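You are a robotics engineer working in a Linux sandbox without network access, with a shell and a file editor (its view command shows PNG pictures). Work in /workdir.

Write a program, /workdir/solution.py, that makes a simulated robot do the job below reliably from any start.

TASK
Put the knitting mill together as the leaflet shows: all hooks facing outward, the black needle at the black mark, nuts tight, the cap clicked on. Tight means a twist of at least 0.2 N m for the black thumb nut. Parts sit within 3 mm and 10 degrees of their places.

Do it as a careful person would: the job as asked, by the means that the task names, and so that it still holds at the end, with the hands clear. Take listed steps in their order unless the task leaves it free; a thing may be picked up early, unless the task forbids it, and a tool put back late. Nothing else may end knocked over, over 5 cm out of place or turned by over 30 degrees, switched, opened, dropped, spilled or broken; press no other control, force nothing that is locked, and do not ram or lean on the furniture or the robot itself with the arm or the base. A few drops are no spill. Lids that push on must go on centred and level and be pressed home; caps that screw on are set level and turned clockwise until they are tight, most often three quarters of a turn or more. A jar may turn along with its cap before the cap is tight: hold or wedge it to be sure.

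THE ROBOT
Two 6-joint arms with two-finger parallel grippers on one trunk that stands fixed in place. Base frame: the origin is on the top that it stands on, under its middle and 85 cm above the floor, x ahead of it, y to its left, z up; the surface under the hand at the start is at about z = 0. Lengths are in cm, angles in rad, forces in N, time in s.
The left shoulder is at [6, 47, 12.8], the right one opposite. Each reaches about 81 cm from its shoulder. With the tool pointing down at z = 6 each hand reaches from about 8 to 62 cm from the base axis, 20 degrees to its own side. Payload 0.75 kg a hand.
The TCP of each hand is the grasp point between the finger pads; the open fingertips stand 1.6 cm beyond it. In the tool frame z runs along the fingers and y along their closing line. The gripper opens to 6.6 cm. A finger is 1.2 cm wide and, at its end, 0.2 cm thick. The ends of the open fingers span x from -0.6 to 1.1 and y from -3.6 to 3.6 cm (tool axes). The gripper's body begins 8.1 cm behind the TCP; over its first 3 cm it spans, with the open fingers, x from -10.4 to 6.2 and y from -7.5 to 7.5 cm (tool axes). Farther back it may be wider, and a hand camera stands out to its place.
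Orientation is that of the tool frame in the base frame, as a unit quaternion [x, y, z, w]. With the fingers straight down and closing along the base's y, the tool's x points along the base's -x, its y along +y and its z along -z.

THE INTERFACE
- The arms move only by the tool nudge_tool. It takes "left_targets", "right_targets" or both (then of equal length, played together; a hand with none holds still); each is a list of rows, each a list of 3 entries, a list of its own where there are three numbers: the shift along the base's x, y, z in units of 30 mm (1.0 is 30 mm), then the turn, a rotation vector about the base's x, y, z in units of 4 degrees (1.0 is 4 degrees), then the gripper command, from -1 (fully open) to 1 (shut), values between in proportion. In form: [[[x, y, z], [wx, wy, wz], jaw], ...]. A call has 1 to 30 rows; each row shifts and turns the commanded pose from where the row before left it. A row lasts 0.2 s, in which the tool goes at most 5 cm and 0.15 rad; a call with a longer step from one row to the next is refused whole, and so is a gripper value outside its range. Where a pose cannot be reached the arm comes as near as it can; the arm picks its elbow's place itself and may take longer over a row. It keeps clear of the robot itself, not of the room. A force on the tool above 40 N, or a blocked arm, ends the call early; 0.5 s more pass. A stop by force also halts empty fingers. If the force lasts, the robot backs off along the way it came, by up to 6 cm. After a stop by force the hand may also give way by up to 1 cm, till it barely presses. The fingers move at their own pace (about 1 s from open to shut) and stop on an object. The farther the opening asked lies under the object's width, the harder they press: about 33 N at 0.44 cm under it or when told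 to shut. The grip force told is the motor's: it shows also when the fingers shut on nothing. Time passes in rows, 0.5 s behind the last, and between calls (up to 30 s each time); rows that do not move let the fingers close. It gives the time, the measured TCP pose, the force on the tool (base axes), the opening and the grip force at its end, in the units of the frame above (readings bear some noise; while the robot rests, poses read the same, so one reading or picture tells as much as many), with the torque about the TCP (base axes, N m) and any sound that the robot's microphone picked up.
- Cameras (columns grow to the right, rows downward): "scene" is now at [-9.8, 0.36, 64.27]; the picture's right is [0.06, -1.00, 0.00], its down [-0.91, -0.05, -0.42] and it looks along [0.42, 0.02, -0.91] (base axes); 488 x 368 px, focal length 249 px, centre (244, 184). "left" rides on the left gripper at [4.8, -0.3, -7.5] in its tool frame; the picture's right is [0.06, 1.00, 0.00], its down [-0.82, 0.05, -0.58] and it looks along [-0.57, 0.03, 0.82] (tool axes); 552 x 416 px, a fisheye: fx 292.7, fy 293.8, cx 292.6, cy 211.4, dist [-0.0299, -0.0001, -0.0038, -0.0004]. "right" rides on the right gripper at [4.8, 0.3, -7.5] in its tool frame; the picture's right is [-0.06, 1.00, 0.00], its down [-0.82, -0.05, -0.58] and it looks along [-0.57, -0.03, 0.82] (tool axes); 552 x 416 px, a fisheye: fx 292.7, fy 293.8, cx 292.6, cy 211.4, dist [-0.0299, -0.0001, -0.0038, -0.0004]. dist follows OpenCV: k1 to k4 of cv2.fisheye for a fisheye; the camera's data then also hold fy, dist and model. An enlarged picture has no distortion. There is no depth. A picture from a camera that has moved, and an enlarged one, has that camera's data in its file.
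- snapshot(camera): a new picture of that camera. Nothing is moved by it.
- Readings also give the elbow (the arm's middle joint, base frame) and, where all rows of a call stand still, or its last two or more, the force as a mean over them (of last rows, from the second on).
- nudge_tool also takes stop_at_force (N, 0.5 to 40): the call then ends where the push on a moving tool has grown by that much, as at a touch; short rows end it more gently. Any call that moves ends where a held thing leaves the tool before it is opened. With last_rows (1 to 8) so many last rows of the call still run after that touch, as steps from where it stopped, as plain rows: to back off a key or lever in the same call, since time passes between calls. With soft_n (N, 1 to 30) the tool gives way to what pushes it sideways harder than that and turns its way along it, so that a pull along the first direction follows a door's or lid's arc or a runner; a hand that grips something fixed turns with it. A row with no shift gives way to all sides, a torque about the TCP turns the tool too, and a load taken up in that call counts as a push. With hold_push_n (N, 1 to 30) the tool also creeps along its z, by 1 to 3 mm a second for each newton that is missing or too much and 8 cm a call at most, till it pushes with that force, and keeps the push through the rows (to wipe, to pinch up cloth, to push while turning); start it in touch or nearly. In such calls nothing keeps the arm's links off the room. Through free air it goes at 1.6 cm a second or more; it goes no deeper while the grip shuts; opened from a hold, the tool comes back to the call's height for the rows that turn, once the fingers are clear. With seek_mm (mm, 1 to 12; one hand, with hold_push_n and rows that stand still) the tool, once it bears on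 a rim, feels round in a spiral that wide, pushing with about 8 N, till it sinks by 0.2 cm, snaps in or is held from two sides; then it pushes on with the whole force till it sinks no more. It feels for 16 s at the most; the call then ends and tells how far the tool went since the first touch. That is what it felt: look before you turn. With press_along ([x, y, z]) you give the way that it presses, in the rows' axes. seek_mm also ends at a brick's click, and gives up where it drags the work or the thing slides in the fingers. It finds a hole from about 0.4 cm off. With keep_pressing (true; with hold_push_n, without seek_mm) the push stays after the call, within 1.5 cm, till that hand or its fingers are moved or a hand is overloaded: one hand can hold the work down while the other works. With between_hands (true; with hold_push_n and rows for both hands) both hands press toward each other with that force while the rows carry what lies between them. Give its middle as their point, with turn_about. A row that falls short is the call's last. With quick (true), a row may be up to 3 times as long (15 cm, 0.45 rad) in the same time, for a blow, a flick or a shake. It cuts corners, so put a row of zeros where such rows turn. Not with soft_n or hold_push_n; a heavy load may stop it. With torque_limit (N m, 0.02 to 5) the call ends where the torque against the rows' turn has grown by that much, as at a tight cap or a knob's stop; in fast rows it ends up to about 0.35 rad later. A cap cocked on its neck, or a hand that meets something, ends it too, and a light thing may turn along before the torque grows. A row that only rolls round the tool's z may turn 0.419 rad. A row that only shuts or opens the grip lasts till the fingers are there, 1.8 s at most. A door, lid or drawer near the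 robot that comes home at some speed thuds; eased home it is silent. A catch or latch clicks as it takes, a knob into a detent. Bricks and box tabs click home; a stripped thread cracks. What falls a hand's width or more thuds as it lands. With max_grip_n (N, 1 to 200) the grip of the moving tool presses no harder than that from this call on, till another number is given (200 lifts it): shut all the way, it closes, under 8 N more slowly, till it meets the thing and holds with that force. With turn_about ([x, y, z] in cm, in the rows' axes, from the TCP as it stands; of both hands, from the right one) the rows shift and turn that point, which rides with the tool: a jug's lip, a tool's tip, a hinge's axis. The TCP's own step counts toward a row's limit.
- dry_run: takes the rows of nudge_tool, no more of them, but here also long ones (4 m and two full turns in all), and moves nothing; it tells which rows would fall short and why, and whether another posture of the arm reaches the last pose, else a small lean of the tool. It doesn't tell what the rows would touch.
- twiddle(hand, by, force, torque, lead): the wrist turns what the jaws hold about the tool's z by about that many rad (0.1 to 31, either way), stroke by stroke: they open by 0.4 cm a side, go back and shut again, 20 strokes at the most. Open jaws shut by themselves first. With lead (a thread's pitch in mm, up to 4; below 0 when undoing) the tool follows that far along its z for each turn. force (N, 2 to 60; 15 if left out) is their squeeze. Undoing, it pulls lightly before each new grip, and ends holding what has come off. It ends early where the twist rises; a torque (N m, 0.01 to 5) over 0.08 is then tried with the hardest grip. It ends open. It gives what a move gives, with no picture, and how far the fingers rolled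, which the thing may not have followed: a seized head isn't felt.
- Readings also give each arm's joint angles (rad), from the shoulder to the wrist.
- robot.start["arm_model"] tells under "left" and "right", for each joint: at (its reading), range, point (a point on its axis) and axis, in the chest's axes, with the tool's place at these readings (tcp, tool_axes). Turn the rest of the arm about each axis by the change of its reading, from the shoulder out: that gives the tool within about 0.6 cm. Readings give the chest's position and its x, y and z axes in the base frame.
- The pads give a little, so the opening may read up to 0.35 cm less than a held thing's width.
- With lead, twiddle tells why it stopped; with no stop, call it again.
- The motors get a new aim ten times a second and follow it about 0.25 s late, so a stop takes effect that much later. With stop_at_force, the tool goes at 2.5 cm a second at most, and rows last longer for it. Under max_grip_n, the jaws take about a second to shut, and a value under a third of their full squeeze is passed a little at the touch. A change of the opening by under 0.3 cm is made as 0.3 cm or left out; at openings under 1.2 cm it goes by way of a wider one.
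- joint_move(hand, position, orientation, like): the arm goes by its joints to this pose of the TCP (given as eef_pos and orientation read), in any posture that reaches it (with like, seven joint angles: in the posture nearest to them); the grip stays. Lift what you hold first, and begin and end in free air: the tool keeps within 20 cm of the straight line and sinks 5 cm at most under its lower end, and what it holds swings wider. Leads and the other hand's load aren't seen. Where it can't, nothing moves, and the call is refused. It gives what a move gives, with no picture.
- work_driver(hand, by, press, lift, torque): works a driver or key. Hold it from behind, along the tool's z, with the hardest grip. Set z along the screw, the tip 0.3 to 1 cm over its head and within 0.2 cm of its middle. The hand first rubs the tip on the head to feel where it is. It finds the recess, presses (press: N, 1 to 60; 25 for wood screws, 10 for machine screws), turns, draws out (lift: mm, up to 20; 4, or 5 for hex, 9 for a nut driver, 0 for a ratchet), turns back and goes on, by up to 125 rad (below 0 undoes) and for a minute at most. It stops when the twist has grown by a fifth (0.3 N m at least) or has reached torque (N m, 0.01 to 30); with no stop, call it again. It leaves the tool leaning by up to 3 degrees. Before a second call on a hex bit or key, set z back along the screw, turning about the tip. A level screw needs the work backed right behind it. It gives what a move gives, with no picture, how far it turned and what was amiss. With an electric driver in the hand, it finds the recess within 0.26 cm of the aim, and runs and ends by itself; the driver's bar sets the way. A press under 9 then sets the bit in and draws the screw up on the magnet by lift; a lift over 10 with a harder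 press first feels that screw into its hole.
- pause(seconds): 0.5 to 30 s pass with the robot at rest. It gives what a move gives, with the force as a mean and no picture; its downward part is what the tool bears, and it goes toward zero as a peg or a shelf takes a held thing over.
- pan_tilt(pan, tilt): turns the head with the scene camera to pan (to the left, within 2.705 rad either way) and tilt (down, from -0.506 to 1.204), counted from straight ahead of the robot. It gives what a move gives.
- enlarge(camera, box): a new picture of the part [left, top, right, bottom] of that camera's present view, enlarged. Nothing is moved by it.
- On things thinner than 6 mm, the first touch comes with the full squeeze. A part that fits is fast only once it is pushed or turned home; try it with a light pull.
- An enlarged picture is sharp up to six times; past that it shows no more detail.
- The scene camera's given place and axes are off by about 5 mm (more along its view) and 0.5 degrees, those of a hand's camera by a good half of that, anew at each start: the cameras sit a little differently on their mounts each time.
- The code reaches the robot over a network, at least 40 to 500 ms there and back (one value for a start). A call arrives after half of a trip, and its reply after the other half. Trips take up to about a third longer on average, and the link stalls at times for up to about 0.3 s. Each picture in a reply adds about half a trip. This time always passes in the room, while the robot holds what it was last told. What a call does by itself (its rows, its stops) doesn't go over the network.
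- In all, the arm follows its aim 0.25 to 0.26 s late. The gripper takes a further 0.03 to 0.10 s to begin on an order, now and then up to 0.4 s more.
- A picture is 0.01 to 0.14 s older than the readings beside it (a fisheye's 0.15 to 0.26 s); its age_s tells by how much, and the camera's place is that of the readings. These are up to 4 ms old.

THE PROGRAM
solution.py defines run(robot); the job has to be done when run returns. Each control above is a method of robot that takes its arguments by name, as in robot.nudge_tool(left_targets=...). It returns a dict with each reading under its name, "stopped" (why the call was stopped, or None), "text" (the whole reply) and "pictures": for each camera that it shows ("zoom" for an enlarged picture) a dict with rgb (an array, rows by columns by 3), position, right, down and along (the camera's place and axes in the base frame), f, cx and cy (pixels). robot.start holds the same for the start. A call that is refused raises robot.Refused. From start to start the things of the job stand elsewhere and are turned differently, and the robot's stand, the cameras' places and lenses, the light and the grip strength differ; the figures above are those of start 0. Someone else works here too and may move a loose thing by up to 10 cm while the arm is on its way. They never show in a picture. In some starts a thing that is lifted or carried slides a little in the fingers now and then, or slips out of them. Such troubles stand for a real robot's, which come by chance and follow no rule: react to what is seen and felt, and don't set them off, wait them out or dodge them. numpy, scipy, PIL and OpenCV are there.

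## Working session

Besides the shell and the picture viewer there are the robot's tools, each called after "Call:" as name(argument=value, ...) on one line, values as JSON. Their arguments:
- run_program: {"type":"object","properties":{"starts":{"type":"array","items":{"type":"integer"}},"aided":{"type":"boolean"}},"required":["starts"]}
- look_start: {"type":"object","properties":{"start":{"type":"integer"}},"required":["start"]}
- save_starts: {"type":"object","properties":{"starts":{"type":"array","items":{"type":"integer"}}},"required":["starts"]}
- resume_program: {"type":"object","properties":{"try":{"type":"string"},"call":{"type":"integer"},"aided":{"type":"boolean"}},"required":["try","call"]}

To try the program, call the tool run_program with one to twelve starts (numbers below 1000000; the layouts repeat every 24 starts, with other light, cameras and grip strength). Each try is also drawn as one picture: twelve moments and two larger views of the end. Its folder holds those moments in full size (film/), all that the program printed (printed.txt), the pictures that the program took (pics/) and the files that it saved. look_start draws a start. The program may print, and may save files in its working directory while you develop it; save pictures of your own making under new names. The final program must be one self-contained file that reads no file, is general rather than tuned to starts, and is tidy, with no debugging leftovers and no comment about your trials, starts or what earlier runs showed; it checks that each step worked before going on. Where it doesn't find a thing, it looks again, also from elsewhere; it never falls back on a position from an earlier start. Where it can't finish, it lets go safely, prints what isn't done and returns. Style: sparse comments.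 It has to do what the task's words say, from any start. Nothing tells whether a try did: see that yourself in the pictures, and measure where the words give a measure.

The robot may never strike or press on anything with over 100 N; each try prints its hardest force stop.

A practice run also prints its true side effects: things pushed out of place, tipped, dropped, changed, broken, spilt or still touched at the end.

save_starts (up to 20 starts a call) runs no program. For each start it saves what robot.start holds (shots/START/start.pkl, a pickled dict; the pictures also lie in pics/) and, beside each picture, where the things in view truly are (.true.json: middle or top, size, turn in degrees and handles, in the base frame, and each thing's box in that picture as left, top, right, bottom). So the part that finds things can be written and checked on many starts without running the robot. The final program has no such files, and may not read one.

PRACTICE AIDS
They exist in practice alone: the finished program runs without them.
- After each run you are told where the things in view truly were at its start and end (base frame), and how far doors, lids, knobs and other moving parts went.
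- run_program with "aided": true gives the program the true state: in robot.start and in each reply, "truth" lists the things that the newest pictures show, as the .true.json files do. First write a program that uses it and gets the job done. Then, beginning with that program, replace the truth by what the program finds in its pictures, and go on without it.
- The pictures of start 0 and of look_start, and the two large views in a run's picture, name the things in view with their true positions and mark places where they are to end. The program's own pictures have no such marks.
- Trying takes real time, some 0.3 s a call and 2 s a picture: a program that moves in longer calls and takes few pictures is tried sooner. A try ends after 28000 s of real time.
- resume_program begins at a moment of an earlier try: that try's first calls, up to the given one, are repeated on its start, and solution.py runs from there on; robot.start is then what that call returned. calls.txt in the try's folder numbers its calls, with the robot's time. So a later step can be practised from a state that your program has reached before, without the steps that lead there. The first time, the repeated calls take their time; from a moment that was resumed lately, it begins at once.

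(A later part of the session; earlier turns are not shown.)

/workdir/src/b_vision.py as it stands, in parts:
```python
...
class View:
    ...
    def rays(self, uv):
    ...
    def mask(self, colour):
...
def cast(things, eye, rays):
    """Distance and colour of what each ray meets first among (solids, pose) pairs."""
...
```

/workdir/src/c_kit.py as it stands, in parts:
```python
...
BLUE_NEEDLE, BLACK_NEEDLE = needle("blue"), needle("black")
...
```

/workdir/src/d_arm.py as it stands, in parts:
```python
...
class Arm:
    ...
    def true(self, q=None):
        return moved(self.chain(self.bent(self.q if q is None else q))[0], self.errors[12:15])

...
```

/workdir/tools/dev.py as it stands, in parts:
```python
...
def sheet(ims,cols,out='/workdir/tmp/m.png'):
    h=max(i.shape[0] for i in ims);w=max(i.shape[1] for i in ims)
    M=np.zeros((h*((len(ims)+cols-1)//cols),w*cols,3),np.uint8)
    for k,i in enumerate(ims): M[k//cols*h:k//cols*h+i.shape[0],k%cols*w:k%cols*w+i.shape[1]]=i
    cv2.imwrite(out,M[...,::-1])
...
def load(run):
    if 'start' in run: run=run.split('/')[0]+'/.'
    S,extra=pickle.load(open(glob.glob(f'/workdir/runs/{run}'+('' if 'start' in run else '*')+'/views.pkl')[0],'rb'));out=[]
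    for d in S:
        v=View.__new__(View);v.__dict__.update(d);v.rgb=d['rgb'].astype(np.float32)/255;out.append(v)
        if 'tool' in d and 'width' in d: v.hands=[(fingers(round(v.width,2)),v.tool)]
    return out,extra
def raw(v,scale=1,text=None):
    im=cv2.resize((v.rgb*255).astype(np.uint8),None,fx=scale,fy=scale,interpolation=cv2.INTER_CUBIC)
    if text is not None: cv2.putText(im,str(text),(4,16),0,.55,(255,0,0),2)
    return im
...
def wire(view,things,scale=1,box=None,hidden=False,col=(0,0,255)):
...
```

```bash
cd /workdir && grep -v "^   \[" runs/020_start6/log.txt | cut -c1-170 | sed -n 176,300p | grep -v " sink "
```

```text
   mill 0.40 n 149 [ 0.7 -1.4 -1.1 -0.2 -0.2  0.8]
  in hand 0.69 0.44 [-0.1  0.1 -0.  -0.1  0.3  0.1] width 2.53
   lower 0.95 [ 0.8 -2.8 14.6 -1.  -0.3 -0.1] [3.5, -6.6, 18.2] []
   started 1.29
   mill 0.36 n 131 [ 1.  -1.1 -0.7 -0.2 -0.4  1. ]
  in hand 0.73 0.54 [-1.7 -0.4  2.2 -4.2 14.   1.5] width 2.53
   lower 0.95 [ 0.3 -1.4 14.9 -0.4 -0.3  0.2] [-0.9, 0.1, 17.4] []
   started 1.06
   mill 0.53 n 172 [-0.5  1.2  0.1  0.   0.3 -0. ]
  in hand 0.34 0.11 [-6.8 -1.4  4.4 -0.7  7.7 -0.2] width 2.53
   lower 0.95 [ 0.8 -1.2 13.2 -0.5  0.   0.1] [0.1, -0.5, 14.2] []
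   lower 0.80 [ 0.9 -1.7 12.3 -0.7  0.   0.1] [-0.8, -2.1, 12.5] []
   lower 0.50 [ 1.2 -2.6  8.7 -0.9 -0.3  0.2] [1.2, -2.6, 10.8] []
   started 1.03
   mill 0.68 n 270 [ 0.   0.8 -0.4  0.2 -0.  -0.1]
  check 0.05 0.10 [0.3 0.  3.2 0.  0.8 7.3]
!! the black thumb nut is not on its seat t 535.0 call 285 [[], []]
  track 0.58 [ 0.3  0.2 -0.   0.   0.  -0.1]
  rack 0.37 [12.53 23.11] uuauuu
  rack 0.49 [ 12.5  -23.35] uuuuuu
  spot white crank wheel 0.77 [12.17 -2.88  3.87]
  spot red cap 0.92 [  9.6  -11.62   1.58]
  spot orange row counter 0.44 [20.36 -2.87  2.01]
  spot orange row counter 0.78 [ 3.75 28.93  1.21]
  spot green yarn guide 0.96 [36.77 23.71  1.14]
  spot black thumb nut 0.70 [13.24  5.94  1.95]
  spot black thumb nut 0.33 [16.32 -5.98  1.55]
white crank wheel [110.1 -27.2   8.8   0.8  -0.4 -88.8]
red cap [  86.4 -115.3    8.4   -0.5   -2.4    0.8]
orange row counter [ 22.5 289.9  -0.1  -0.5  -0.8  81.5]
green yarn guide [396.5 248.4   4.6 -50.6 -79.3  89.6]
black thumb nut [121.7  61.4   9.1  -0.2   0.   31.9]
== 3 black thumb nut left cost 0.12 t 550.2 call 301  yaw/lean [(-44, 0), (-76, 0)]
  inspect 0.64 0.50 [-0.7  0.5  1.9  0.6  0.5  0.7]
  at grasp [ 0.6  0.1 -0.1 -0.1 -0.  -0.2]
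  width 2.53 [ 0.6  0.7 -0.6  0.   0.  -0.2]
   mill 0.36 n 136 [ 1.3 -0.8 -1.  -0.1 -0.5  1.2]
  in hand 0.66 0.40 [-0.6  0.7  0.2 -0.3 -0.3  0.1] width 2.53
   mill 0.41 n 151 [ 0.7 -1.6 -0.6 -0.2 -0.3  0.7]
  in hand 0.70 0.45 [-0.   0.  -0.1 -0.2  0.5  0.1] width 2.53
   lower 0.95 [ 0.5 -2.  14.6 -0.7 -0.2  0.1] [2.5, -4.4, 17.2] []
   started 1.26
   mill 0.35 n 129 [ 1.1 -1.1 -0.7 -0.2 -0.4  1.1]
  in hand 0.73 0.57 [-2.4 -0.6  2.3 -3.9 15.5  2.2] width 2.53
   lower 0.95 [ 0.5 -1.7 15.2 -0.7 -0.4  0.2] [-1.1, 2.0, 15.6] []
   started 1.23
   mill 0.56 n 197 [-0.2  0.9  0.4 -0.1  0.3 -0. ]
  in hand 0.63 0.47 [-1.4 -0.3  1.1 -2.5 12.1  1.2] width 2.56
   lower 0.95 [-0.1  0.1 13.1 -0.3 -0.   0.3] [-2.5, 7.6, 10.1] []
   lower 0.80 [ 0.3 -0.1 12.6 -0.5 -0.1  0.3] [-3.4, 3.6, 14.6] []
   started 0.84
   mill 0.57 n 207 [ 0.2 -0.9  0.4 -1.1 -0.1  0.3]
  check 0.59 0.72 [-0.1  0.5  8.5 -0.3  0.3  8.1]
     grip t 652.5 q6 2.991 lag -0.003 [1.3 0.6 0.1] [0.9, 0.2, 0.4] [-0.01, 0.07, 0.0] 2.59 []
     roll t 656.6 q6 -2.842 lag -0.011 [ 0.2  1.1 -0.4] [0.9, 0.1, 0.2] [0.0, 0.0, 0.09] 2.59 []
     grip t 663.7 q6 2.794 lag 0.002 [0.8 0.5 0.2] [0.3, 1.5, -0.2] [-0.03, 0.13, -0.04] 2.56 []
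     roll t 668.2 q6 -2.836 lag -0.012 [ 0.7  0.7 -0.4] [-0.3, 3.4, -1.0] [-0.2, 0.01, 0.12] 2.56 []
     grip t 675.3 q6 2.790 lag 0.004 [0.9 0.7 0.6] [-0.1, 0.8, 0.9] [0.09, 0.05, 0.02] 2.59 []
     roll t 679.2 q6 -2.829 lag -0.017 [ 0.3  0.6 -0. ] [1.9, -3.2, -0.2] [0.33, 0.03, 0.03] 2.59 []
     grip t 686.5 q6 2.794 lag -0.002 [0.6 0.5 0.6] [0.3, -0.7, 0.2] [0.04, 0.02, 0.09] 2.56 []
     roll t 690.5 q6 -2.842 lag -0.010 [ 0.4  0.4 -0.1] [0.4, 1.2, -0.3] [0.17, 0.14, 0.09] 2.56 []
   mill 0.70 n 161 [-0.7  1.  -0.2 -0.  -0.2  0.1]
  check 0.60 0.30 [-0.9  0.   4.8 -3.8 -0.8 -4.5]
     grip t 703.7 q6 2.791 lag -0.000 [ 1.1  0.8 -0.5] [-0.9, 6.0, -0.5] [-0.22, -0.02, -0.01] 2.59 []
     roll t 708.0 q6 -2.838 lag -0.012 [ 0.5  0.9 -1.2] [-0.7, 2.6, 0.0] [0.02, 0.05, 0.0] 2.59 []
     grip t 714.9 q6 2.792 lag 0.004 [ 1.   0.9 -0.2] [0.6, 0.5, 0.2] [-0.15, -0.01, 0.01] 2.59 []
     roll t 719.2 q6 -2.831 lag -0.015 [ 0.7  1.1 -1. ] [1.7, -1.1, 0.2] [0.02, 0.09, 0.06] 2.59 []
     grip t 726.2 q6 2.793 lag 0.003 [ 0.9  0.4 -0.2] [1.1, -0.5, 1.4] [0.02, 0.03, 0.0] 2.62 []
     roll t 729.3 q6 -0.346 lag 0.000 [ 1.   1.  -0.3] [-1.2, 4.7, 1.0] [-0.29, -0.04, -0.1] 2.59 ['stopped in row 9 (left hand): the torque grew by the amount asked; the
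     fine t 731.6 q6 -0.337 lag -0.024 [ 1.   1.  -0.3] [-0.9, 2.9, 0.2] [-0.12, 0.13, 0.1] 2.53 []
     fine t 732.7 q6 -0.346 lag -0.030 [ 0.8  1.1 -0.4] [-2.4, 5.0, -0.3] [-0.23, -0.33, 0.29] 2.53 []
     fine t 733.8 q6 -0.350 lag -0.041 [ 1.   1.1 -0.4] [-1.9, 1.6, 0.3] [-0.03, 0.06, 0.31] 2.53 []
     fine t 735.0 q6 -0.368 lag -0.037 [ 1.1  1.1 -0.2] [-2.0, 3.2, 0.3] [-0.24, -0.03, 0.38] 2.53 []
     fine t 736.2 q6 -0.377 lag -0.043 [ 1.   1.1 -0.2] [-1.5, 2.9, -0.9] [-0.22, -0.03, 0.4] 2.53 []
     fine t 737.3 q6 -0.395 lag -0.041 [ 1.   1.  -0.2] [-1.1, 2.4, -0.4] [-0.28, -0.02, 0.48] 2.56 []
   mill 0.49 n 219 [-1.4  1.8  0.2 -0.   0.4  0. ]
  check 0.54 0.36 [-0.9  1.7  2.9 -0.4  0.2 19.7]
  track 0.59 [-0.9  1.1  0.   0.   0.   0.1]
== 4 black needle left cost 0.69 t 749.3 call 398  yaw/lean [(0, 0), (-1, 0)]
  inspect 0.65 0.71 [-0.7  1.9 -0.1  0.8 -0.   0.4]
  at grasp [ 0.5  0.2  0.5 -0.1  0.  -0.1]
  width 0.54 [ 0.6  0.3  0.2 -0.  -0.3 -0. ]
   mill 0.60 n 420 [-0.2  0.7  0.1  0.1  0.4 -0. ]
  in hand 0.43 0.47 [-0.1 -0.1  0.7  0.6  0.5  1.5] width 0.54
```

```bash
cd /workdir && grep -v "^   \[" runs/020_start6/log.txt | cut -c1-170 | awk '/^== 4 /{p=1} /^== 7 /{p=0} /^== 16 /{p=1} p' | grep -v " sink "
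```

```text
== 4 black needle left cost 0.69 t 749.3 call 398  yaw/lean [(0, 0), (-1, 0)]
  inspect 0.65 0.71 [-0.7  1.9 -0.1  0.8 -0.   0.4]
  at grasp [ 0.5  0.2  0.5 -0.1  0.  -0.1]
  width 0.54 [ 0.6  0.3  0.2 -0.  -0.3 -0. ]
   mill 0.60 n 420 [-0.2  0.7  0.1  0.1  0.4 -0. ]
  in hand 0.43 0.47 [-0.1 -0.1  0.7  0.6  0.5  1.5] width 0.54
   mill 0.61 n 437 [-0.4  0.4  0.4 -0.   0.2 -0. ]
  in hand 0.47 0.54 [ 2.2  0.  -1.3 -0.  -2.5 -0.7] width 0.54
   lower 2.25 [-0.5 -2.  24.6 -0.4 -0.  -0.1] [3.1, -9.0, 12.4] []
   lower 1.35 [-0.5 -4.2 24.3 -1.3 -0.1 -0.2] [-2.0, 1.9, 14.8] []
   mill 0.58 n 437 [-0.4  0.4  0.3  0.   0.2  0. ]
  in hand 0.35 0.35 [ 3.6 -1.  -2.  -0.7 -4.3  0.3] width 0.54
   lower 2.25 [-0.1  0.5 22.1  0.1 -0.2 -0.2] [2.2, -6.2, 9.5] []
   lower 1.35 [-0.1 -1.9 21.9 -0.7 -0.3  0.1] [0.6, -9.7, 18.7] []
   mill 0.55 n 450 [-0.3  0.2  0.2 -0.   0.1  0. ]
  in hand 0.45 0.61 [-4.6 -0.8  1.7 -1.1  4.7 -2.2] width 0.54
   lower 2.25 [ 0.4 -0.  23.8 -0.  -0.2  0.1] [0.8, -3.4, 5.3] []
   lower 1.35 [ 0.7 -1.5 23.5 -0.7 -0.2  0.1] [1.2, -9.4, 19.4] []
   mill 0.60 n 437 [-0.   0.2  0.2  0.1  0.1  0.1]
  in hand 0.50 0.64 [-0.8  0.   1.5 -0.   1.5 -0.4] width 0.54
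   lower 2.25 [ 0.3  0.5 22.6  0.1 -0.1  0.2] [1.4, -0.5, 4.0] []
   lower 1.35 [ 0.3  0.2 13.2  0.  -0.1  0.1] [1.6, -3.8, 5.4] []
   lower 0.45 [ 0.2  1.   4.   0.  -0.1  0.1] [1.4, -1.7, 5.3] []
   lower 0.00 [ 0.2  0.8  0.2  0.  -0.1  0.1] [1.9, -3.3, 4.7] []
   lower -0.30 [ 0.1  0.6 -1.  -0.  -0.1  0.1] [2.6, -5.5, 11.8] []
  check 0.45 0.59 [-0.2  0.6 -1.5  0.4 -1.2  1.5]
== 5 blue needle right cost 0.55 t 830.3 call 450  yaw/lean [(0, 0), (29, 0)]
  inspect 0.51 0.38 [ 0.2  1.1 -0.3 -0.1 -0.   0.9]
  at grasp [-0.6 -0.3  0.1 -0.   0.   0.1]
  width 0.54 [-0.1  0.  -0.4  0.2 -0.1  0.1]
   mill 0.51 n 356 [-1.1  0.7 -0.2  0.2  0.6 -0.1]
  in hand 0.34 0.24 [-0.6 -0.4 -1.3 -0.4  0.1 -0.2] width 0.54
   mill 0.48 n 321 [-1.1  0.5 -0.2  0.2  0.5 -0.1]
  in hand 0.50 0.31 [-0.2  0.3 -0.3  0.3  0.1 -0.2] width 0.54
   lower 2.25 [-0.4 -0.1 22.8 -0.   0.1  0. ] [4.2, 17.6, 4.0] []
   lower 1.35 [ 0.2 -0.2 14.3  0.1 -0.   0. ] [1.5, -0.6, 4.7] []
   lower 0.45 [ 0.1 -0.1  6.   0.2 -0.   0. ] [1.8, 3.6, 5.7] []
   lower 0.00 [-0.  -0.2  1.9  0.1 -0.  -0.1] [1.9, 4.0, 5.6] []
   lower -0.30 [-0.1 -0.2 -0.8  0.1 -0.   0.1] [1.7, 3.4, 5.1] []
  check 0.70 0.55 [-0.2  0.4 -4.3 -0.3  0.   0. ]
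== 6 blue needle right cost 0.43 t 878.5 call 477  yaw/lean [(0, 0), (59, 0)]
  inspect 0.55 0.37 [ 0.4  0.7 -0.6 -0.1 -0.1  0.3]
  at grasp [ 0.3 -0.3 -0.  -0.3 -0.2 -0.1]
  width 0.51 [ 0.3 -0.3 -0.2 -0.2 -0.2 -0.1]
   mill 0.57 n 372 [-0.6  0.   0.1 -0.2 -0.1 -0.2]
  in hand 0.40 0.23 [-0.6  0.6 -1.5  0.4 -0.  -0. ] width 0.51
   mill 0.59 n 364 [-0.5  0.2  0.3 -0.  -0.1 -0.2]
  in hand 0.34 0.23 [ 0.3 -0.  -0.4 -0.  -0.5  0.1] width 0.51
   lower 2.25 [-0.  -1.3 22.6 -0.1 -0.1 -0.1] [3.3, 6.9, 4.6] []
   lower 1.35 [ 0.  -0.8 15.3  0.2 -0.2 -0.1] [1.2, 3.9, 5.1] []
   lower 0.45 [ 0.3 -0.   7.3  0.3 -0.3 -0.1] [-0.5, 1.7, 6.0] []
   lower 0.00 [ 0.2 -0.2  2.7  0.4 -0.3 -0.1] [1.4, 2.9, 6.4] []
   lower -0.30 [-0.   0.5 -0.5  0.3 -0.1 -0.1] [-4.7, -12.1, -0.4] []
  check 0.69 0.59 [-1.   0.7 -1.9  0.2 -0.3  0.1]
== 16 white crank wheel right cost 0.84 t 1463.3 call 808  yaw/lean [(-150, 1), (-151, 0)]
  inspect 0.80 0.56 [-0.1  0.5 -0.3  0.1  1.2 -1.1]
  at grasp [-0.2 -0.7 -1.4  0.1 -0.1 -0. ]
  width 5.22 [-0.3 -0.6 -1.7  0.1  0.   0. ]
   mill 0.63 n 391 [-0.3 -0.3 -1.4 -0.4  0.7 -0. ]
  in hand 0.63 0.52 [-0.1  0.5  0.5  0.2 -0.2  0.5] width 5.22
   mill 0.63 n 384 [-0.1 -0.4 -1.3 -0.3  0.6 -0. ]
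  in hand 0.64 0.52 [-0.1 -0.  -0.1  0.  -0.1  0.3] width 5.22
   lower 5.10 [ 0.6  0.2 51.9  0.3 -0.1  0. ] [-0.8, 2.2, 6.1] []
   lower 4.20 [ 0.  -0.  42.9  0.3 -0.   0. ] [1.3, 2.7, 5.7] []
   lower 3.30 [-0.1  0.2 34.   0.3 -0.   0. ] [-0.1, 1.4, 4.6] []
   lower 2.40 [-0.5  0.1 25.8  0.5  0.  -0.1] [1.7, 3.5, 5.6] []
   lower 1.50 [-0.6  0.3 16.7  0.4  0.   0.2] [-0.7, 3.1, 6.0] []
   lower 0.60 [-0.7  0.5  9.   0.7 -0.   0.2] [0.6, 4.1, 5.7] []
   lower 0.00 [-0.7  0.4  1.4  0.4  0.   0.2] [0.8, 3.1, 5.1] []
   lower -0.30 [-0.6  0.6  0.7  0.5  0.   0.1] [1.2, 3.8, 11.4] []
  check 0.63 0.50 [-0.5 -0.2 -0.1  0.1  0.2 -1.2]
== 17 red cap right cost 0.12 t 1525.7 call 840  yaw/lean [(100, 2), (69, 0)]
  inspect 0.69 0.36 [ 0.   1.2  1.4  1.1  2.4 -0. ]
  at grasp [-0.5  0.5  1.   0.1  0.1 -0.1]
  width 1.57 [-0.7  0.3  0.8  0.   0.1 -0. ]
   mill 0.67 n 156 [-1.2 -0.4  0.5 -0.   0.5  0. ]
  in hand 0.54 0.21 [ 0.9 -0.6 -0.8 -1.4 -1.2  0.8] width 1.57
   mill 0.68 n 137 [-1.1 -0.4  0.2 -0.   0.6  0. ]
  in hand 0.52 0.17 [ 0.9 -0.7 -0.6 -3.3 -3.9 -0.4] width 1.57
   lower 0.75 [ 0.6 -0.2  8.6  0.1 -0.1 -0. ] [1.8, 1.1, 9.0] []
   lower 0.30 [ 1.5  0.9  6.1  0.4 -0.3  0.3] [1.6, 3.0, 7.6] []
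   lower 0.00 [ 1.4  1.2  2.1  0.4 -0.3  0.2] [2.3, 1.2, 7.1] []
   press 0.0 [ 1.5  1.   1.3  0.3 -0.3  0.2] [-0.4, -3.6, 1.4] []
   press 0.3 [ 1.2  1.2  0.7  0.4 -0.3  0.1] [2.9, 3.3, 12.9] []
   press 0.6 [ 0.9  1.4 -0.5  0.5 -0.3  0.1] [3.3, 7.9, 17.4] []
   press 0.9 [ 0.8  1.5 -1.3  0.7 -0.3  0.4] [2.8, 5.0, 20.4] []
   press 1.2 [ 0.9  1.5 -1.3  0.8 -0.3 -0. ] [-0.2, -1.4, 19.4] []
   press 1.5 [ 0.8  1.7 -2.1  1.1 -0.4  0.1] [1.4, 2.7, 23.5] []
  check 0.71 0.35 [-0.1  2.2  1.8 10.4 -0.9  1. ]
== 18 orange row counter left cost 0.34 t 1587.8 call 875  yaw/lean [(-99, 1), (-91, 0)]
  inspect 0.96 0.77 [-0.3  0.7  0.3 -2.2  1.3  0.1]
  at grasp [ 0.3  0.8  0.2 -0.1  0.1  0.1]
  width 1.89 [ 0.3  0.9 -0.2 -0.1  0.1  0.4]
   mill 0.45 n 106 [ 0.1  0.2  0.3 -0.4 -0.2 -0.1]
  in hand 0.54 0.38 [-1.2  0.7  0.1  0.2  1.6 -0.2] width 1.89
   mill 0.47 n 113 [-0.   0.5  0.4 -0.3 -0.2 -0.1]
  in hand 0.49 0.27 [-0.1  0.2  0.1  0.6 -0.1 -0. ] width 1.89
   lower 0.40 [ 0.  -0.4  7.5 -0.3 -0.  -0. ] [0.6, -1.1, 10.6] []
   lower 0.00 [ 0.1 -0.5  7.4 -0.3 -0.   0.1] [0.9, -0.1, 19.3] []
   mill 0.43 n 104 [-0.4 -0.3  1.8 -1.8 -0.1 -0.1]
  in hand 0.54 0.36 [ 0.1 -0.3  0.2 -1.1 -0.   0. ] width 1.89
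   lower 0.40 [ 0.7 -1.4  8.9 -0.4 -0.2 -0. ] [3.9, -4.3, 15.5] []
   mill 0.47 n 115 [ 0.3 -0.1  0.6 -0.4 -0.2 -0.1]
  in hand 0.53 0.32 [ 0.1  0.   0.2  0.  -1.3  0. ] width 1.89
   lower 0.40 [0.2 0.6 3.8 0.1 0.1 0.2] [1.0, -1.4, 4.1] []
   lower 0.00 [-0.   0.6  1.3  0.2  0.1 -0. ] [1.9, -1.3, 11.5] []
   lower -0.30 [ 0.   0.6  1.1  0.1  0.1 -0. ] [1.9, -0.7, 16.5] []
  check 0.61 0.51 [ 0.3 -0.2  0.6 -1.2 -0.4  0. ]
== 19 green yarn guide left cost 2.57 t 1653.3 call 913  yaw/lean [(-158, 22), (-56, 60)]
  inspect 0.97 0.78 [ 0.7 -0.2 -0.6 -2.4  4.5  0.8]
  at grasp [ 0.2  0.3  0.2 -0.1  0.2 -0.1]
  width 0.9 [ 0.5  0.4  0.2  0.  -0.1  0. ]
!! the left arm was stopped on its way: None t 1683.6 call 922 [[], []]
   lower 1.70 [-0.2  0.  16.7 -0.   0.1 -0. ] [2.2, -2.1, 4.6] []
   lower 1.00 [ 0.2 -0.6  9.8 -0.1  0.  -0.1] [1.3, -1.8, 3.8] []
   lower 0.40 [ 0.5 -1.1  5.2 -0.1 -0.  -0.2] [-0.8, -1.4, 8.9] []
   lower 0.00 [ 1.3 -0.9  4.4 -0.3 -0.5 -0.1] [-1.0, -2.9, 13.5] []
  track 0.51 [-0.2 -0.3  0.  -0.   0.  -0. ]
  rack 0.36 [ 12.49 -21.76] 
  rack 0.35 [12.53 21.68] 
  rack 0.12 [12.49 -8.92] 
  spot green yarn guide 0.96 [36.85 23.65  1.12]
green yarn guide [405.8 249.9   6.1 -56.3 -85.8  85.6]
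== 19 green yarn guide left cost 3.80 t 1716.1 call 941 staged yaw/lean [(22, 30), (34, 60)]
  inspect 0.84 0.56 [-3.7 -2.1 -3.8 -9.3  4.3  0.9]
  at grasp [-0.2  0.2  0.1  0.   0.2 -0.2]
  width 0.9 [ 0.2  0.7 -0.1  0.2 -0.1 -0. ]
   mill 0.53 n 285 [ 1.   2.1 -2.4  0.9 -1.  -0.2]
  in hand 0.88 0.63 [ 0.5 -2.5  5.2  1.1  0.2  0.2] width 0.9
   mill 0.55 n 302 [ 1.   0.2 -0.3  0.4 -0.7  0.1]
  in hand 0.88 0.62 [-0.  -0.6  0.4  0.1 -0.  -0.1] width 0.9
   lower 1.75 [-0.1 -0.3 14.8  0.2  0.1  0.2] [-10.0, 7.2, 1.3] []
   lower 0.85 [ 0.5 -0.7  8.6 -0.1  0.   0. ] [4.1, -2.8, 3.8] []
   lower 0.00 [-0.  -0.1  0.4 -0.1 -0.   0. ] [3.2, -3.2, 4.3] []
   lower -0.30 [ 0.1  0.1 -1.5 -0.   0.1  0.1] [0.0, 0.4, 4.6] []
== 19 green yarn guide left cost 0.89 t 1771.9 call 966  yaw/lean [(-56, 1), (34, 0)]
  inspect 0.80 0.53 [-0.7  0.4 -0.6 -0.1  0.2  0.2]
  at grasp [ 0.5 -0.4  0.8  0.   0.1 -0.2]
  width 0.9 [ 0.3 -0.2  0.4  0.   0.2 -0.2]
   mill 0.61 n 425 [ 1.3  0.2 -1.   0.1 -0.9 -0. ]
  in hand 0.66 0.43 [-1.7  1.2 -1.9  1.3  1.2  0.7] width 0.9
   mill 0.59 n 395 [ 1.2  0.1 -1.   0.1 -0.9 -0. ]
  in hand 0.74 0.47 [-0.3 -0.1 -0.6 -0.1  0.  -0. ] width 0.9
   lower 1.75 [-0.1 -0.8 19.4 -0.2 -0.1 -0.1] [7.5, -11.4, 14.4] []
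   lower 0.85 [ 1.2 -2.6 19.  -1.1 -0.6 -0.1] [5.9, -9.2, 20.0] []
   mill 0.61 n 396 [ 1.2  0.1 -0.8  0.1 -0.9 -0. ]
  in hand 0.73 0.51 [-1.1  0.1 -0.1  0.1  0.7  0.3] width 0.93
   lower 1.75 [ 0.3 -0.1 18.1 -0.1 -0.1  0.1] [-2.9, 4.7, 1.5] []
   lower 0.85 [ 0.8 -0.4  8.9 -0.3 -0.3 -0. ] [3.2, -3.6, 4.8] []
   lower 0.00 [ 1.  -0.8  1.9 -0.3 -0.4 -0. ] [2.3, -1.9, 5.4] []
   lower -0.30 [ 1.1 -1.1 -1.7 -0.4 -0.3 -0. ] [1.8, -2.9, 5.8] []
  check 0.87 0.65 [ 0.2  0.  -3.3 -0.2 -0.2 -0.7]
DONE 20 t 1833.8 calls 1002
```

```bash
cd /workdir && cat runs/020_start6/printed.txt | head -30; ls runs/020_start6/film | head -30; ls runs/020_start6/pics | tail -5; grep -l -i click runs/020_start*/log.txt; grep -h "press " runs/020_start{0,10,2,4,12}/log.txt | cut -c1-200
```

```text
00_0s.png
01_50s.png
02_121s.png
03_198s.png
04_307s.png
05_467s.png
06_685s.png
07_832s.png
08_1025s.png
09_1261s.png
10_1638s.png
11_1841s.png
976_zoom.png
978_zoom.json
978_zoom.png
999_scene.json
999_scene.png
   press 0.0 [0.  0.  1.8 0.3 0.  0.1] [-2.7, -6.8, 0.9] []
   press 0.3 [-0.1  0.3  0.9  0.5 -0.   0.1] [0.4, 5.1, 13.4] []
   press 0.6 [ 0.1  1.  -0.   0.9 -0.1  0.2] [0.6, 3.2, 14.5] []
   press 0.9 [ 0.1  1.3 -0.5  1.1 -0.3  0.2] [1.4, 4.1, 19.0] []
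   press 1.2 [ 0.4  1.3 -0.6  1.5 -0.3  0.4] [-1.3, -2.4, 18.7] []
   press 1.5 [ 0.3  1.4 -0.9  1.7 -0.5  0.1] [-1.1, -2.6, 21.6] []
   press 0.0 [0.1 0.7 3.  0.5 0.  0. ] [-1.1, -1.1, 1.7] []
   press 0.3 [-0.2  1.   2.   0.6  0.  -0.1] [1.9, 4.3, 11.0] []
   press 0.6 [-0.1  1.4  1.8  0.9 -0.  -0. ] [1.5, 5.5, 18.1] []
   press 0.9 [-0.1  1.1  0.6  1.1 -0.2 -0.2] [2.2, 2.1, 19.4] []
   press 1.2 [-0.   1.4 -0.   1.3 -0.3  0.1] [-1.0, -3.8, 17.8] []
   press 1.5 [ 0.3  1.8 -0.8  1.6 -0.3 -0.2] [-1.7, -3.5, 22.4] []
   press 0.0 [0.4 0.5 1.8 0.3 0.1 0. ] [-1.2, -3.8, 5.4] ['stops so far: 1, the hardest at 40 N']
   press 0.3 [0.4 0.4 1.7 0.3 0.1 0. ] [1.0, -1.8, 12.0] ['stops so far: 1, the hardest at 40 N']
   press 0.6 [0.6 0.9 1.6 0.5 0.  0. ] [1.1, 0.5, 17.6] ['stops so far: 1, the hardest at 40 N']
   press 0.9 [ 0.3  1.1  0.1  0.9 -0.1  0.1] [-0.3, -2.2, 18.9] ['stops so far: 1, the hardest at 40 N']
   press 1.2 [ 0.3  1.2 -0.3  1.  -0.3 -0. ] [-0.3, -2.0, 22.2] ['stops so far: 1, the hardest at 40 N']
   press 1.5 [ 0.3  1.7 -1.5  1.2 -0.4 -0.1] [-1.5, -1.3, 25.2] ['stops so far: 1, the hardest at 40 N']
   press 0.0 [ 0.1 -0.2  3.   0.4  0.1 -0.1] [0.2, 2.4, 12.4] []
   press 0.3 [ 0.2  0.3  2.5  0.5  0.  -0.1] [2.7, 2.9, 16.2] []
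   press 0.6 [ 0.4  0.8  0.8  0.9 -0.1 -0.1] [1.7, 1.1, 16.6] []
   press 0.9 [ 0.3  1.2 -1.8  1.2 -0.6  0. ] [0.8, 0.5, 15.3] []
   press 1.2 [ 0.4  1.1 -1.7  1.3 -0.5  0.1] [-0.1, 3.6, 19.9] []
   press 1.5 [ 0.3  1.2 -1.8  1.5 -0.5  0.1] [-3.1, -7.8, 20.0] []
   press 0.0 [ 0.3  0.3  3.   0.3 -0.1 -0.2] [-1.7, -5.6, 10.0] []
   press 0.3 [ 0.4  0.5  2.8  0.4 -0.2  0.1] [-1.6, -2.3, 15.3] []
   press 0.6 [ 0.3  0.2  1.9  0.5 -0.2  0.1] [-1.6, -3.0, 18.0] []
   press 0.9 [ 0.3  0.4  1.   0.9 -0.3  0.1] [-0.4, -5.1, 20.6] []
   press 1.2 [ 0.6  0.8  0.4  1.2 -0.2  0.1] [-1.9, -5.4, 21.1] []
   press 1.5 [ 0.9  1.8 -1.   1.5 -0.5  0.2] [-3.6, -9.6, 21.0] []
```

View /workdir/runs/020_start6/film.png

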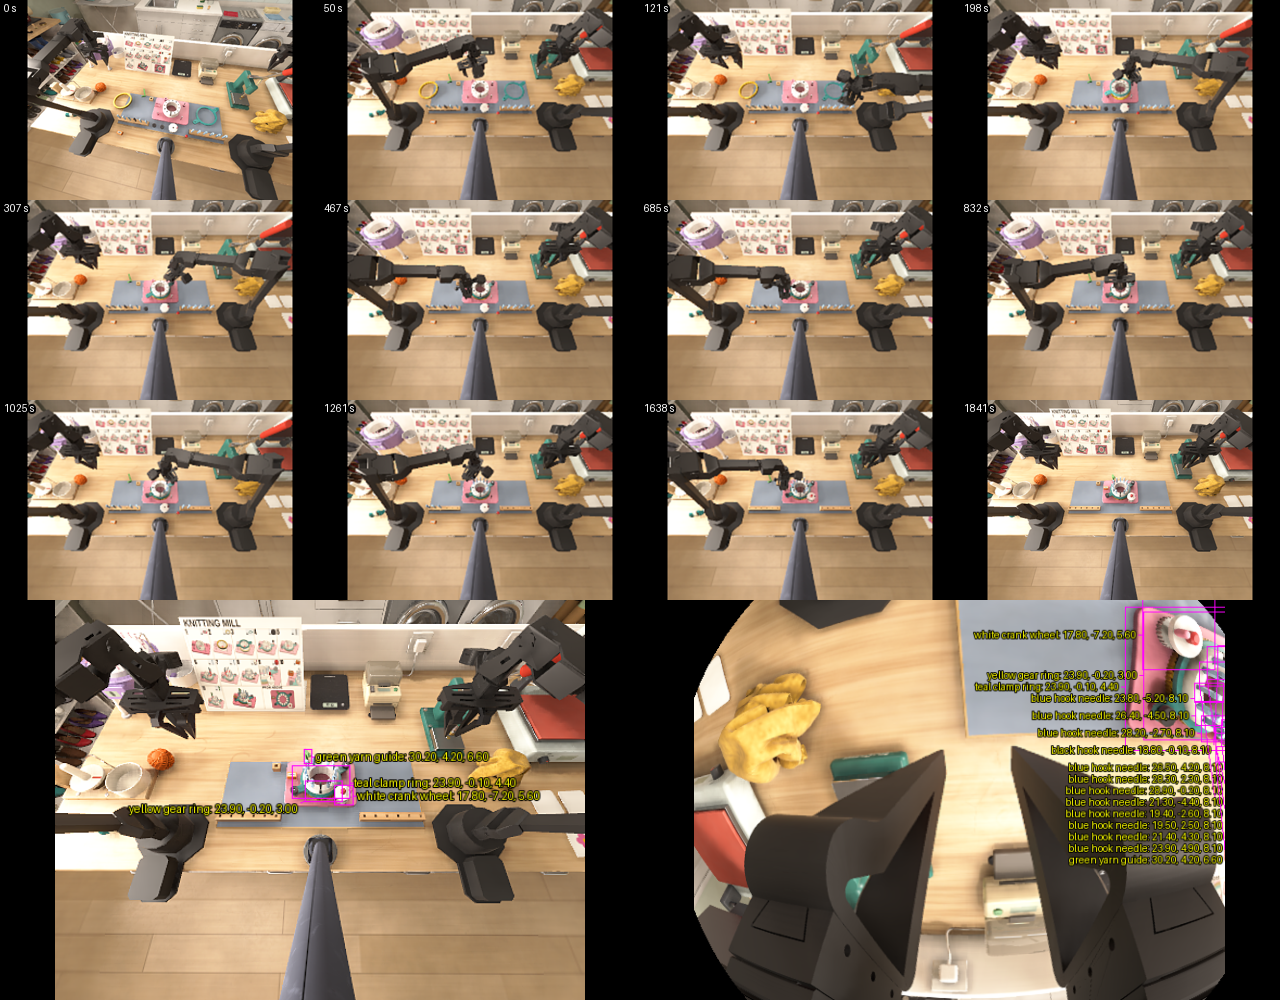

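```bash
cd /workdir && sed -n 855,880p runs/020_start6/calls.txt | cut -c1-220; grep -il "click\|thud\|heard\|microphone" runs/*/calls.txt runs/*/log.txt runs/*/printed.txt 2>/dev/null | head; grep -n "red cap" runs/020_start6/log.txt | head -20; tail -5 runs/020_start6/log.txt
```

```text
855 1556.5 s enlarge
856 1558.6 s nudge_tool
857 1560.1 s nudge_tool
858 1561.7 s nudge_tool
859 1563.2 s nudge_tool
860 1564.7 s nudge_tool
861 1566.3 s nudge_tool
862 1567.8 s nudge_tool
863 1569.5 s nudge_tool
864 1571.3 s nudge_tool
865 1572.8 s nudge_tool
866 1574.5 s nudge_tool
867 1576.5 s nudge_tool
868 1578.4 s nudge_tool
869 1580.6 s nudge_tool
870 1582.9 s nudge_tool
871 1584.3 s nudge_tool
872 1585.6 s nudge_tool
873 1587.8 s nudge_tool
874 1588.2 s enlarge
875 1589.5 s dry_run
876 1594.3 s nudge_tool
877 1600.3 s nudge_tool
878 1600.8 s enlarge
879 1602.8 s nudge_tool
880 1604.4 s nudge_tool
14:  spot red cap 0.92 [  9.57 -11.67   1.52]
25:red cap [  84.4 -115.5    7.7   -0.6   -2.8   -0. ]
275:  spot red cap 0.92 [  9.6  -11.62   1.58]
286:red cap [  86.4 -115.3    8.4   -0.5   -2.4    0.8]
805:== 17 red cap right cost 0.12 t 1525.7 call 840  yaw/lean [(100, 2), (69, 0)]
806:   [168 red cap]
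813:   [170 red cap]
819:   [172 red cap]
837:   [173 red cap]
   [203 green yarn guide]
  check 0.87 0.65 [ 0.2  0.  -3.3 -0.2 -0.2 -0.7]
DONE 20 t 1833.8 calls 1002
   [204 scene]
   [205 scene]
```

```bash
cd /workdir && cat > tmp/a1.py <<'E'
exec(open('tools/dev.py').read())
V,ex=load('020_start6')
ims=[raw(V[i],1,f'{i} {V[i].tag}') for i in (168,170,172,173,205,204)]
sheet(ims,3)
E
python3 tmp/a1.py
```

```text
(no output)
```

View /workdir/tmp/m.png

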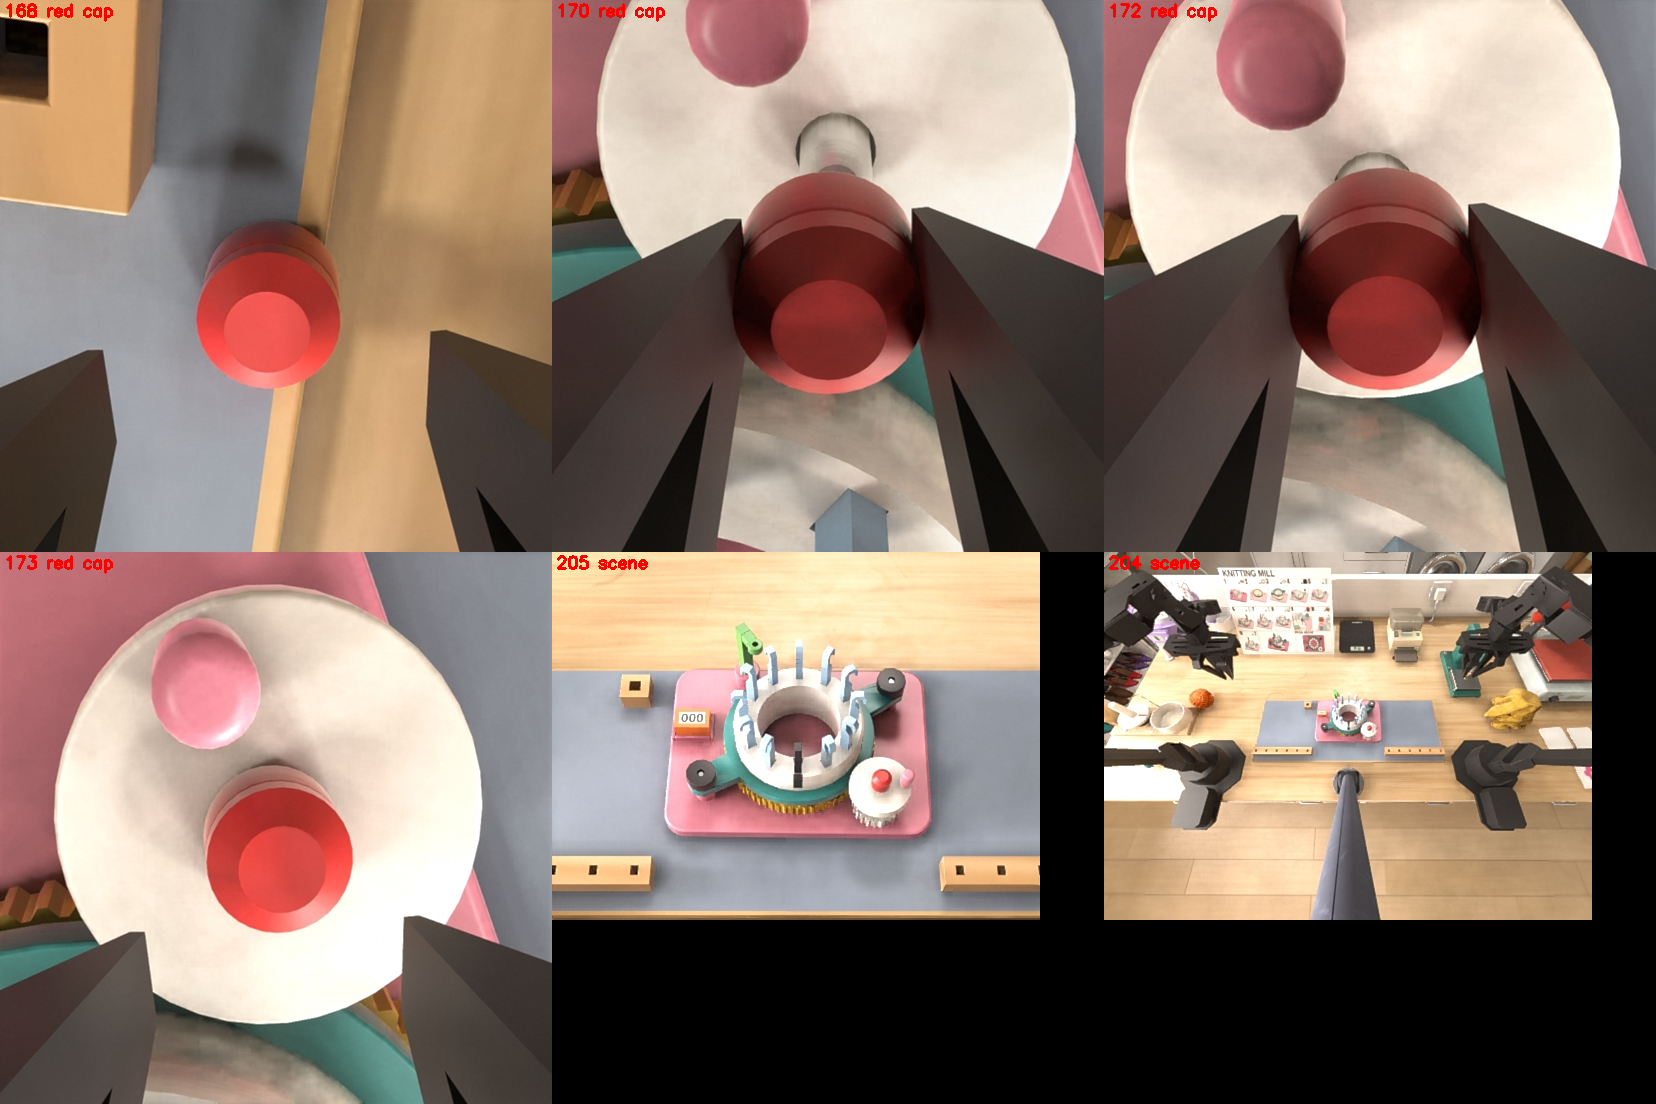

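```bash
cd /workdir && cat > tmp/a2.py <<'E'
import json,glob
seen={}
for f in glob.glob('shots/*/pics/*.true.json')+glob.glob('runs/*/pics/*.true.json')+glob.glob('start0/pics/*.true.json'):
    d=json.load(open(f));L=d.get('things',d) if isinstance(d,dict) else d
    for t in L:
        if isinstance(t,dict): seen.setdefault(t['name'],[]).append((f,t))
for k,v in seen.items():
    if any(w in k for w in ('nut','cap','counter','needle','guide','wheel','mill','ring')): print(k,len(v),v[0][0],{a:b for a,b in v[0][1].items() if a!='box'})
E
python3 tmp/a2.py; for s in 0 4 10 12 2; do echo "--- $s"; grep -A3 "^== [0-9]* blue" runs/020_start$s/log.txt | grep -v "^--" | grep "inspect\|\[[0-9]* blue" | head -6; done
```

```text
yellow gear ring 60 shots/3/pics/000_scene.true.json {'name': 'yellow gear ring', 'centre': [23.3, 29.5, 1.6], 'size': [14.0, 14.0, 1.4], 'yaw': 127.0, 'tilt': 0, 'foot_top_z': [0.9, 2.3]}
teal clamp ring 60 shots/3/pics/000_scene.true.json {'name': 'teal clamp ring', 'centre': [24.8, -24.0, 1.4], 'size': [22.2, 13.8, 1.0], 'yaw': -50.0, 'tilt': 0, 'foot_top_z': [0.9, 1.9]}
black hook needle 57 shots/3/pics/000_scene.true.json {'name': 'black hook needle', 'centre': [11.0, 21.4, 4.5], 'size': [1.3, 0.6, 7.1], 'yaw': 180.0, 'tilt': 0, 'foot_top_z': [0.9, 8.0]}
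blue hook needle 627 shots/3/pics/000_scene.true.json {'name': 'blue hook needle', 'centre': [11.0, 17.8, 4.5], 'size': [1.3, 0.6, 7.1], 'yaw': 180.0, 'tilt': 0, 'foot_top_z': [0.9, 8.0]}
white crank wheel 60 shots/3/pics/000_scene.true.json {'name': 'white crank wheel', 'centre': [10.9, -2.8, 4.2], 'size': [5.4, 5.4, 6.6], 'yaw': -90.0, 'tilt': 0, 'foot_top_z': [0.9, 7.5]}
green yarn guide 60 shots/3/pics/000_scene.true.json {'name': 'green yarn guide', 'centre': [40.2, 20.8, 0.6], 'size': [3.2, 1.3, 8.5], 'yaw': 92.0, 'tilt': 90, 'foot_top_z': [-0.1, 1.3]}
orange row counter 15 shots/3/pics/000_scene.true.json {'name': 'orange row counter', 'centre': [3.3, 13.5, 1.1], 'size': [3.2, 2.0, 2.2], 'yaw': -36.0, 'tilt': 0, 'foot_top_z': [0.0, 2.2]}
black thumb nut 12 shots/9/pics/000_scene.true.json {'name': 'black thumb nut', 'centre': [11.1, 9.2, 1.7], 'size': [2.7, 2.7, 1.5], 'yaw': -90.0, 'tilt': 0, 'foot_top_z': [0.9, 2.4]}
--- 0
   [63 blue needle]
  inspect 0.27 0.42 [ 0.7  0.4 -0.1 -0.3 -0.1 -0.1]
   [72 blue needle]
  inspect 0.26 0.41 [ 0.1 -0.2  0.  -0.3 -0.1 -0.1]
   [81 blue needle]
  inspect 0.25 0.39 [-0.1 -0.3  0.  -0.3 -0.1 -0.2]
--- 4
   [336 blue needle]
  inspect 0.17 0.23 [ 0.4  0.1 -0.1 -0.4 -0.2 -1.5]
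   [348 blue needle]
  inspect 0.21 0.31 [-0.4  0.6  0.2 -0.1  0.1 -0.4]
   [359 blue needle]
  inspect 0.17 0.24 [-0.1  0.6 -0.  -0.1 -0.  -0.4]
--- 10
   [59 blue needle]
  inspect 0.25 0.38 [ 1.8 -0.2  0.2 -0.2  0.1  0.1]
   [68 blue needle]
  inspect 0.26 0.42 [ 1.5 -0.2  0.3 -0.3  0.1 -0.6]
   [77 blue needle]
  inspect 0.26 0.40 [ 1.7  0.1  0.2 -0.3  0.  -0.5]
--- 12
   [61 blue needle]
  inspect 0.19 0.25 [ 0.8  0.6  0.3 -0.1 -0.  -0.7]
   [73 blue needle]
  inspect 0.20 0.25 [  -0.7    0.6    0.1    0.4   -0.5 -180. ]
   [84 blue needle]
  inspect 0.23 0.30 [  -2.7    0.6    0.     0.1   -0.6 -179.7]
--- 2
   [121 blue needle]
  inspect 0.45 0.49 [ 1.1 -0.2  0.  -0.2  0.   0.1]
   [130 blue needle]
  inspect 0.51 0.60 [ 1.   0.2  0.5 -0.2  0.  -1.1]
   [136 blue needle]
  inspect 0.47 0.49 [ 1.1 -0.1  0.2 -0.6  0.  -0.1]
```

```bash
cd /workdir && cat > tmp/a3.py <<'E'
exec(open('tools/dev.py').read())
ims=[]
for s,i in ((0,63),(4,336),(10,59),(12,61),(2,121),(6,None)):
    V,ex=load(f'020_start{s}')
    if i is None: i=[k for k,v in enumerate(V) if v.tag=='blue needle'][0]
    v=V[i];im=wire(v,[(BLUE_NEEDLE,v.T0)],0.75);cv2.putText(im,f'{s}:{i}',(4,16),0,.55,(255,0,0),2);ims.append(im)
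    m=cv2.resize((v.mask('blue')*255).astype(np.uint8),None,fx=.75,fy=.75);ims.append(np.dstack([m]*3))
    hsv=cv2.cvtColor(v.rgb,cv2.COLOR_RGB2HSV)
    uv=np.stack(np.meshgrid(np.arange(0,v.size[0],3),np.arange(0,v.size[1],3)),-1).reshape(-1,2)
    d,c=cast([(BLUE_NEEDLE,v.T0)]+v.hands,v.T[:3,3],v.rays(uv))
    p=uv[c=='blue'];print(s,np.percentile(hsv[p[:,1],p[:,0]],(10,50,90),axis=0).T.round(2).tolist())
sheet(ims,4)
E
python3 tmp/a3.py
```

```text
bash:  5218 Killed                     python3 tmp/a3.py
```

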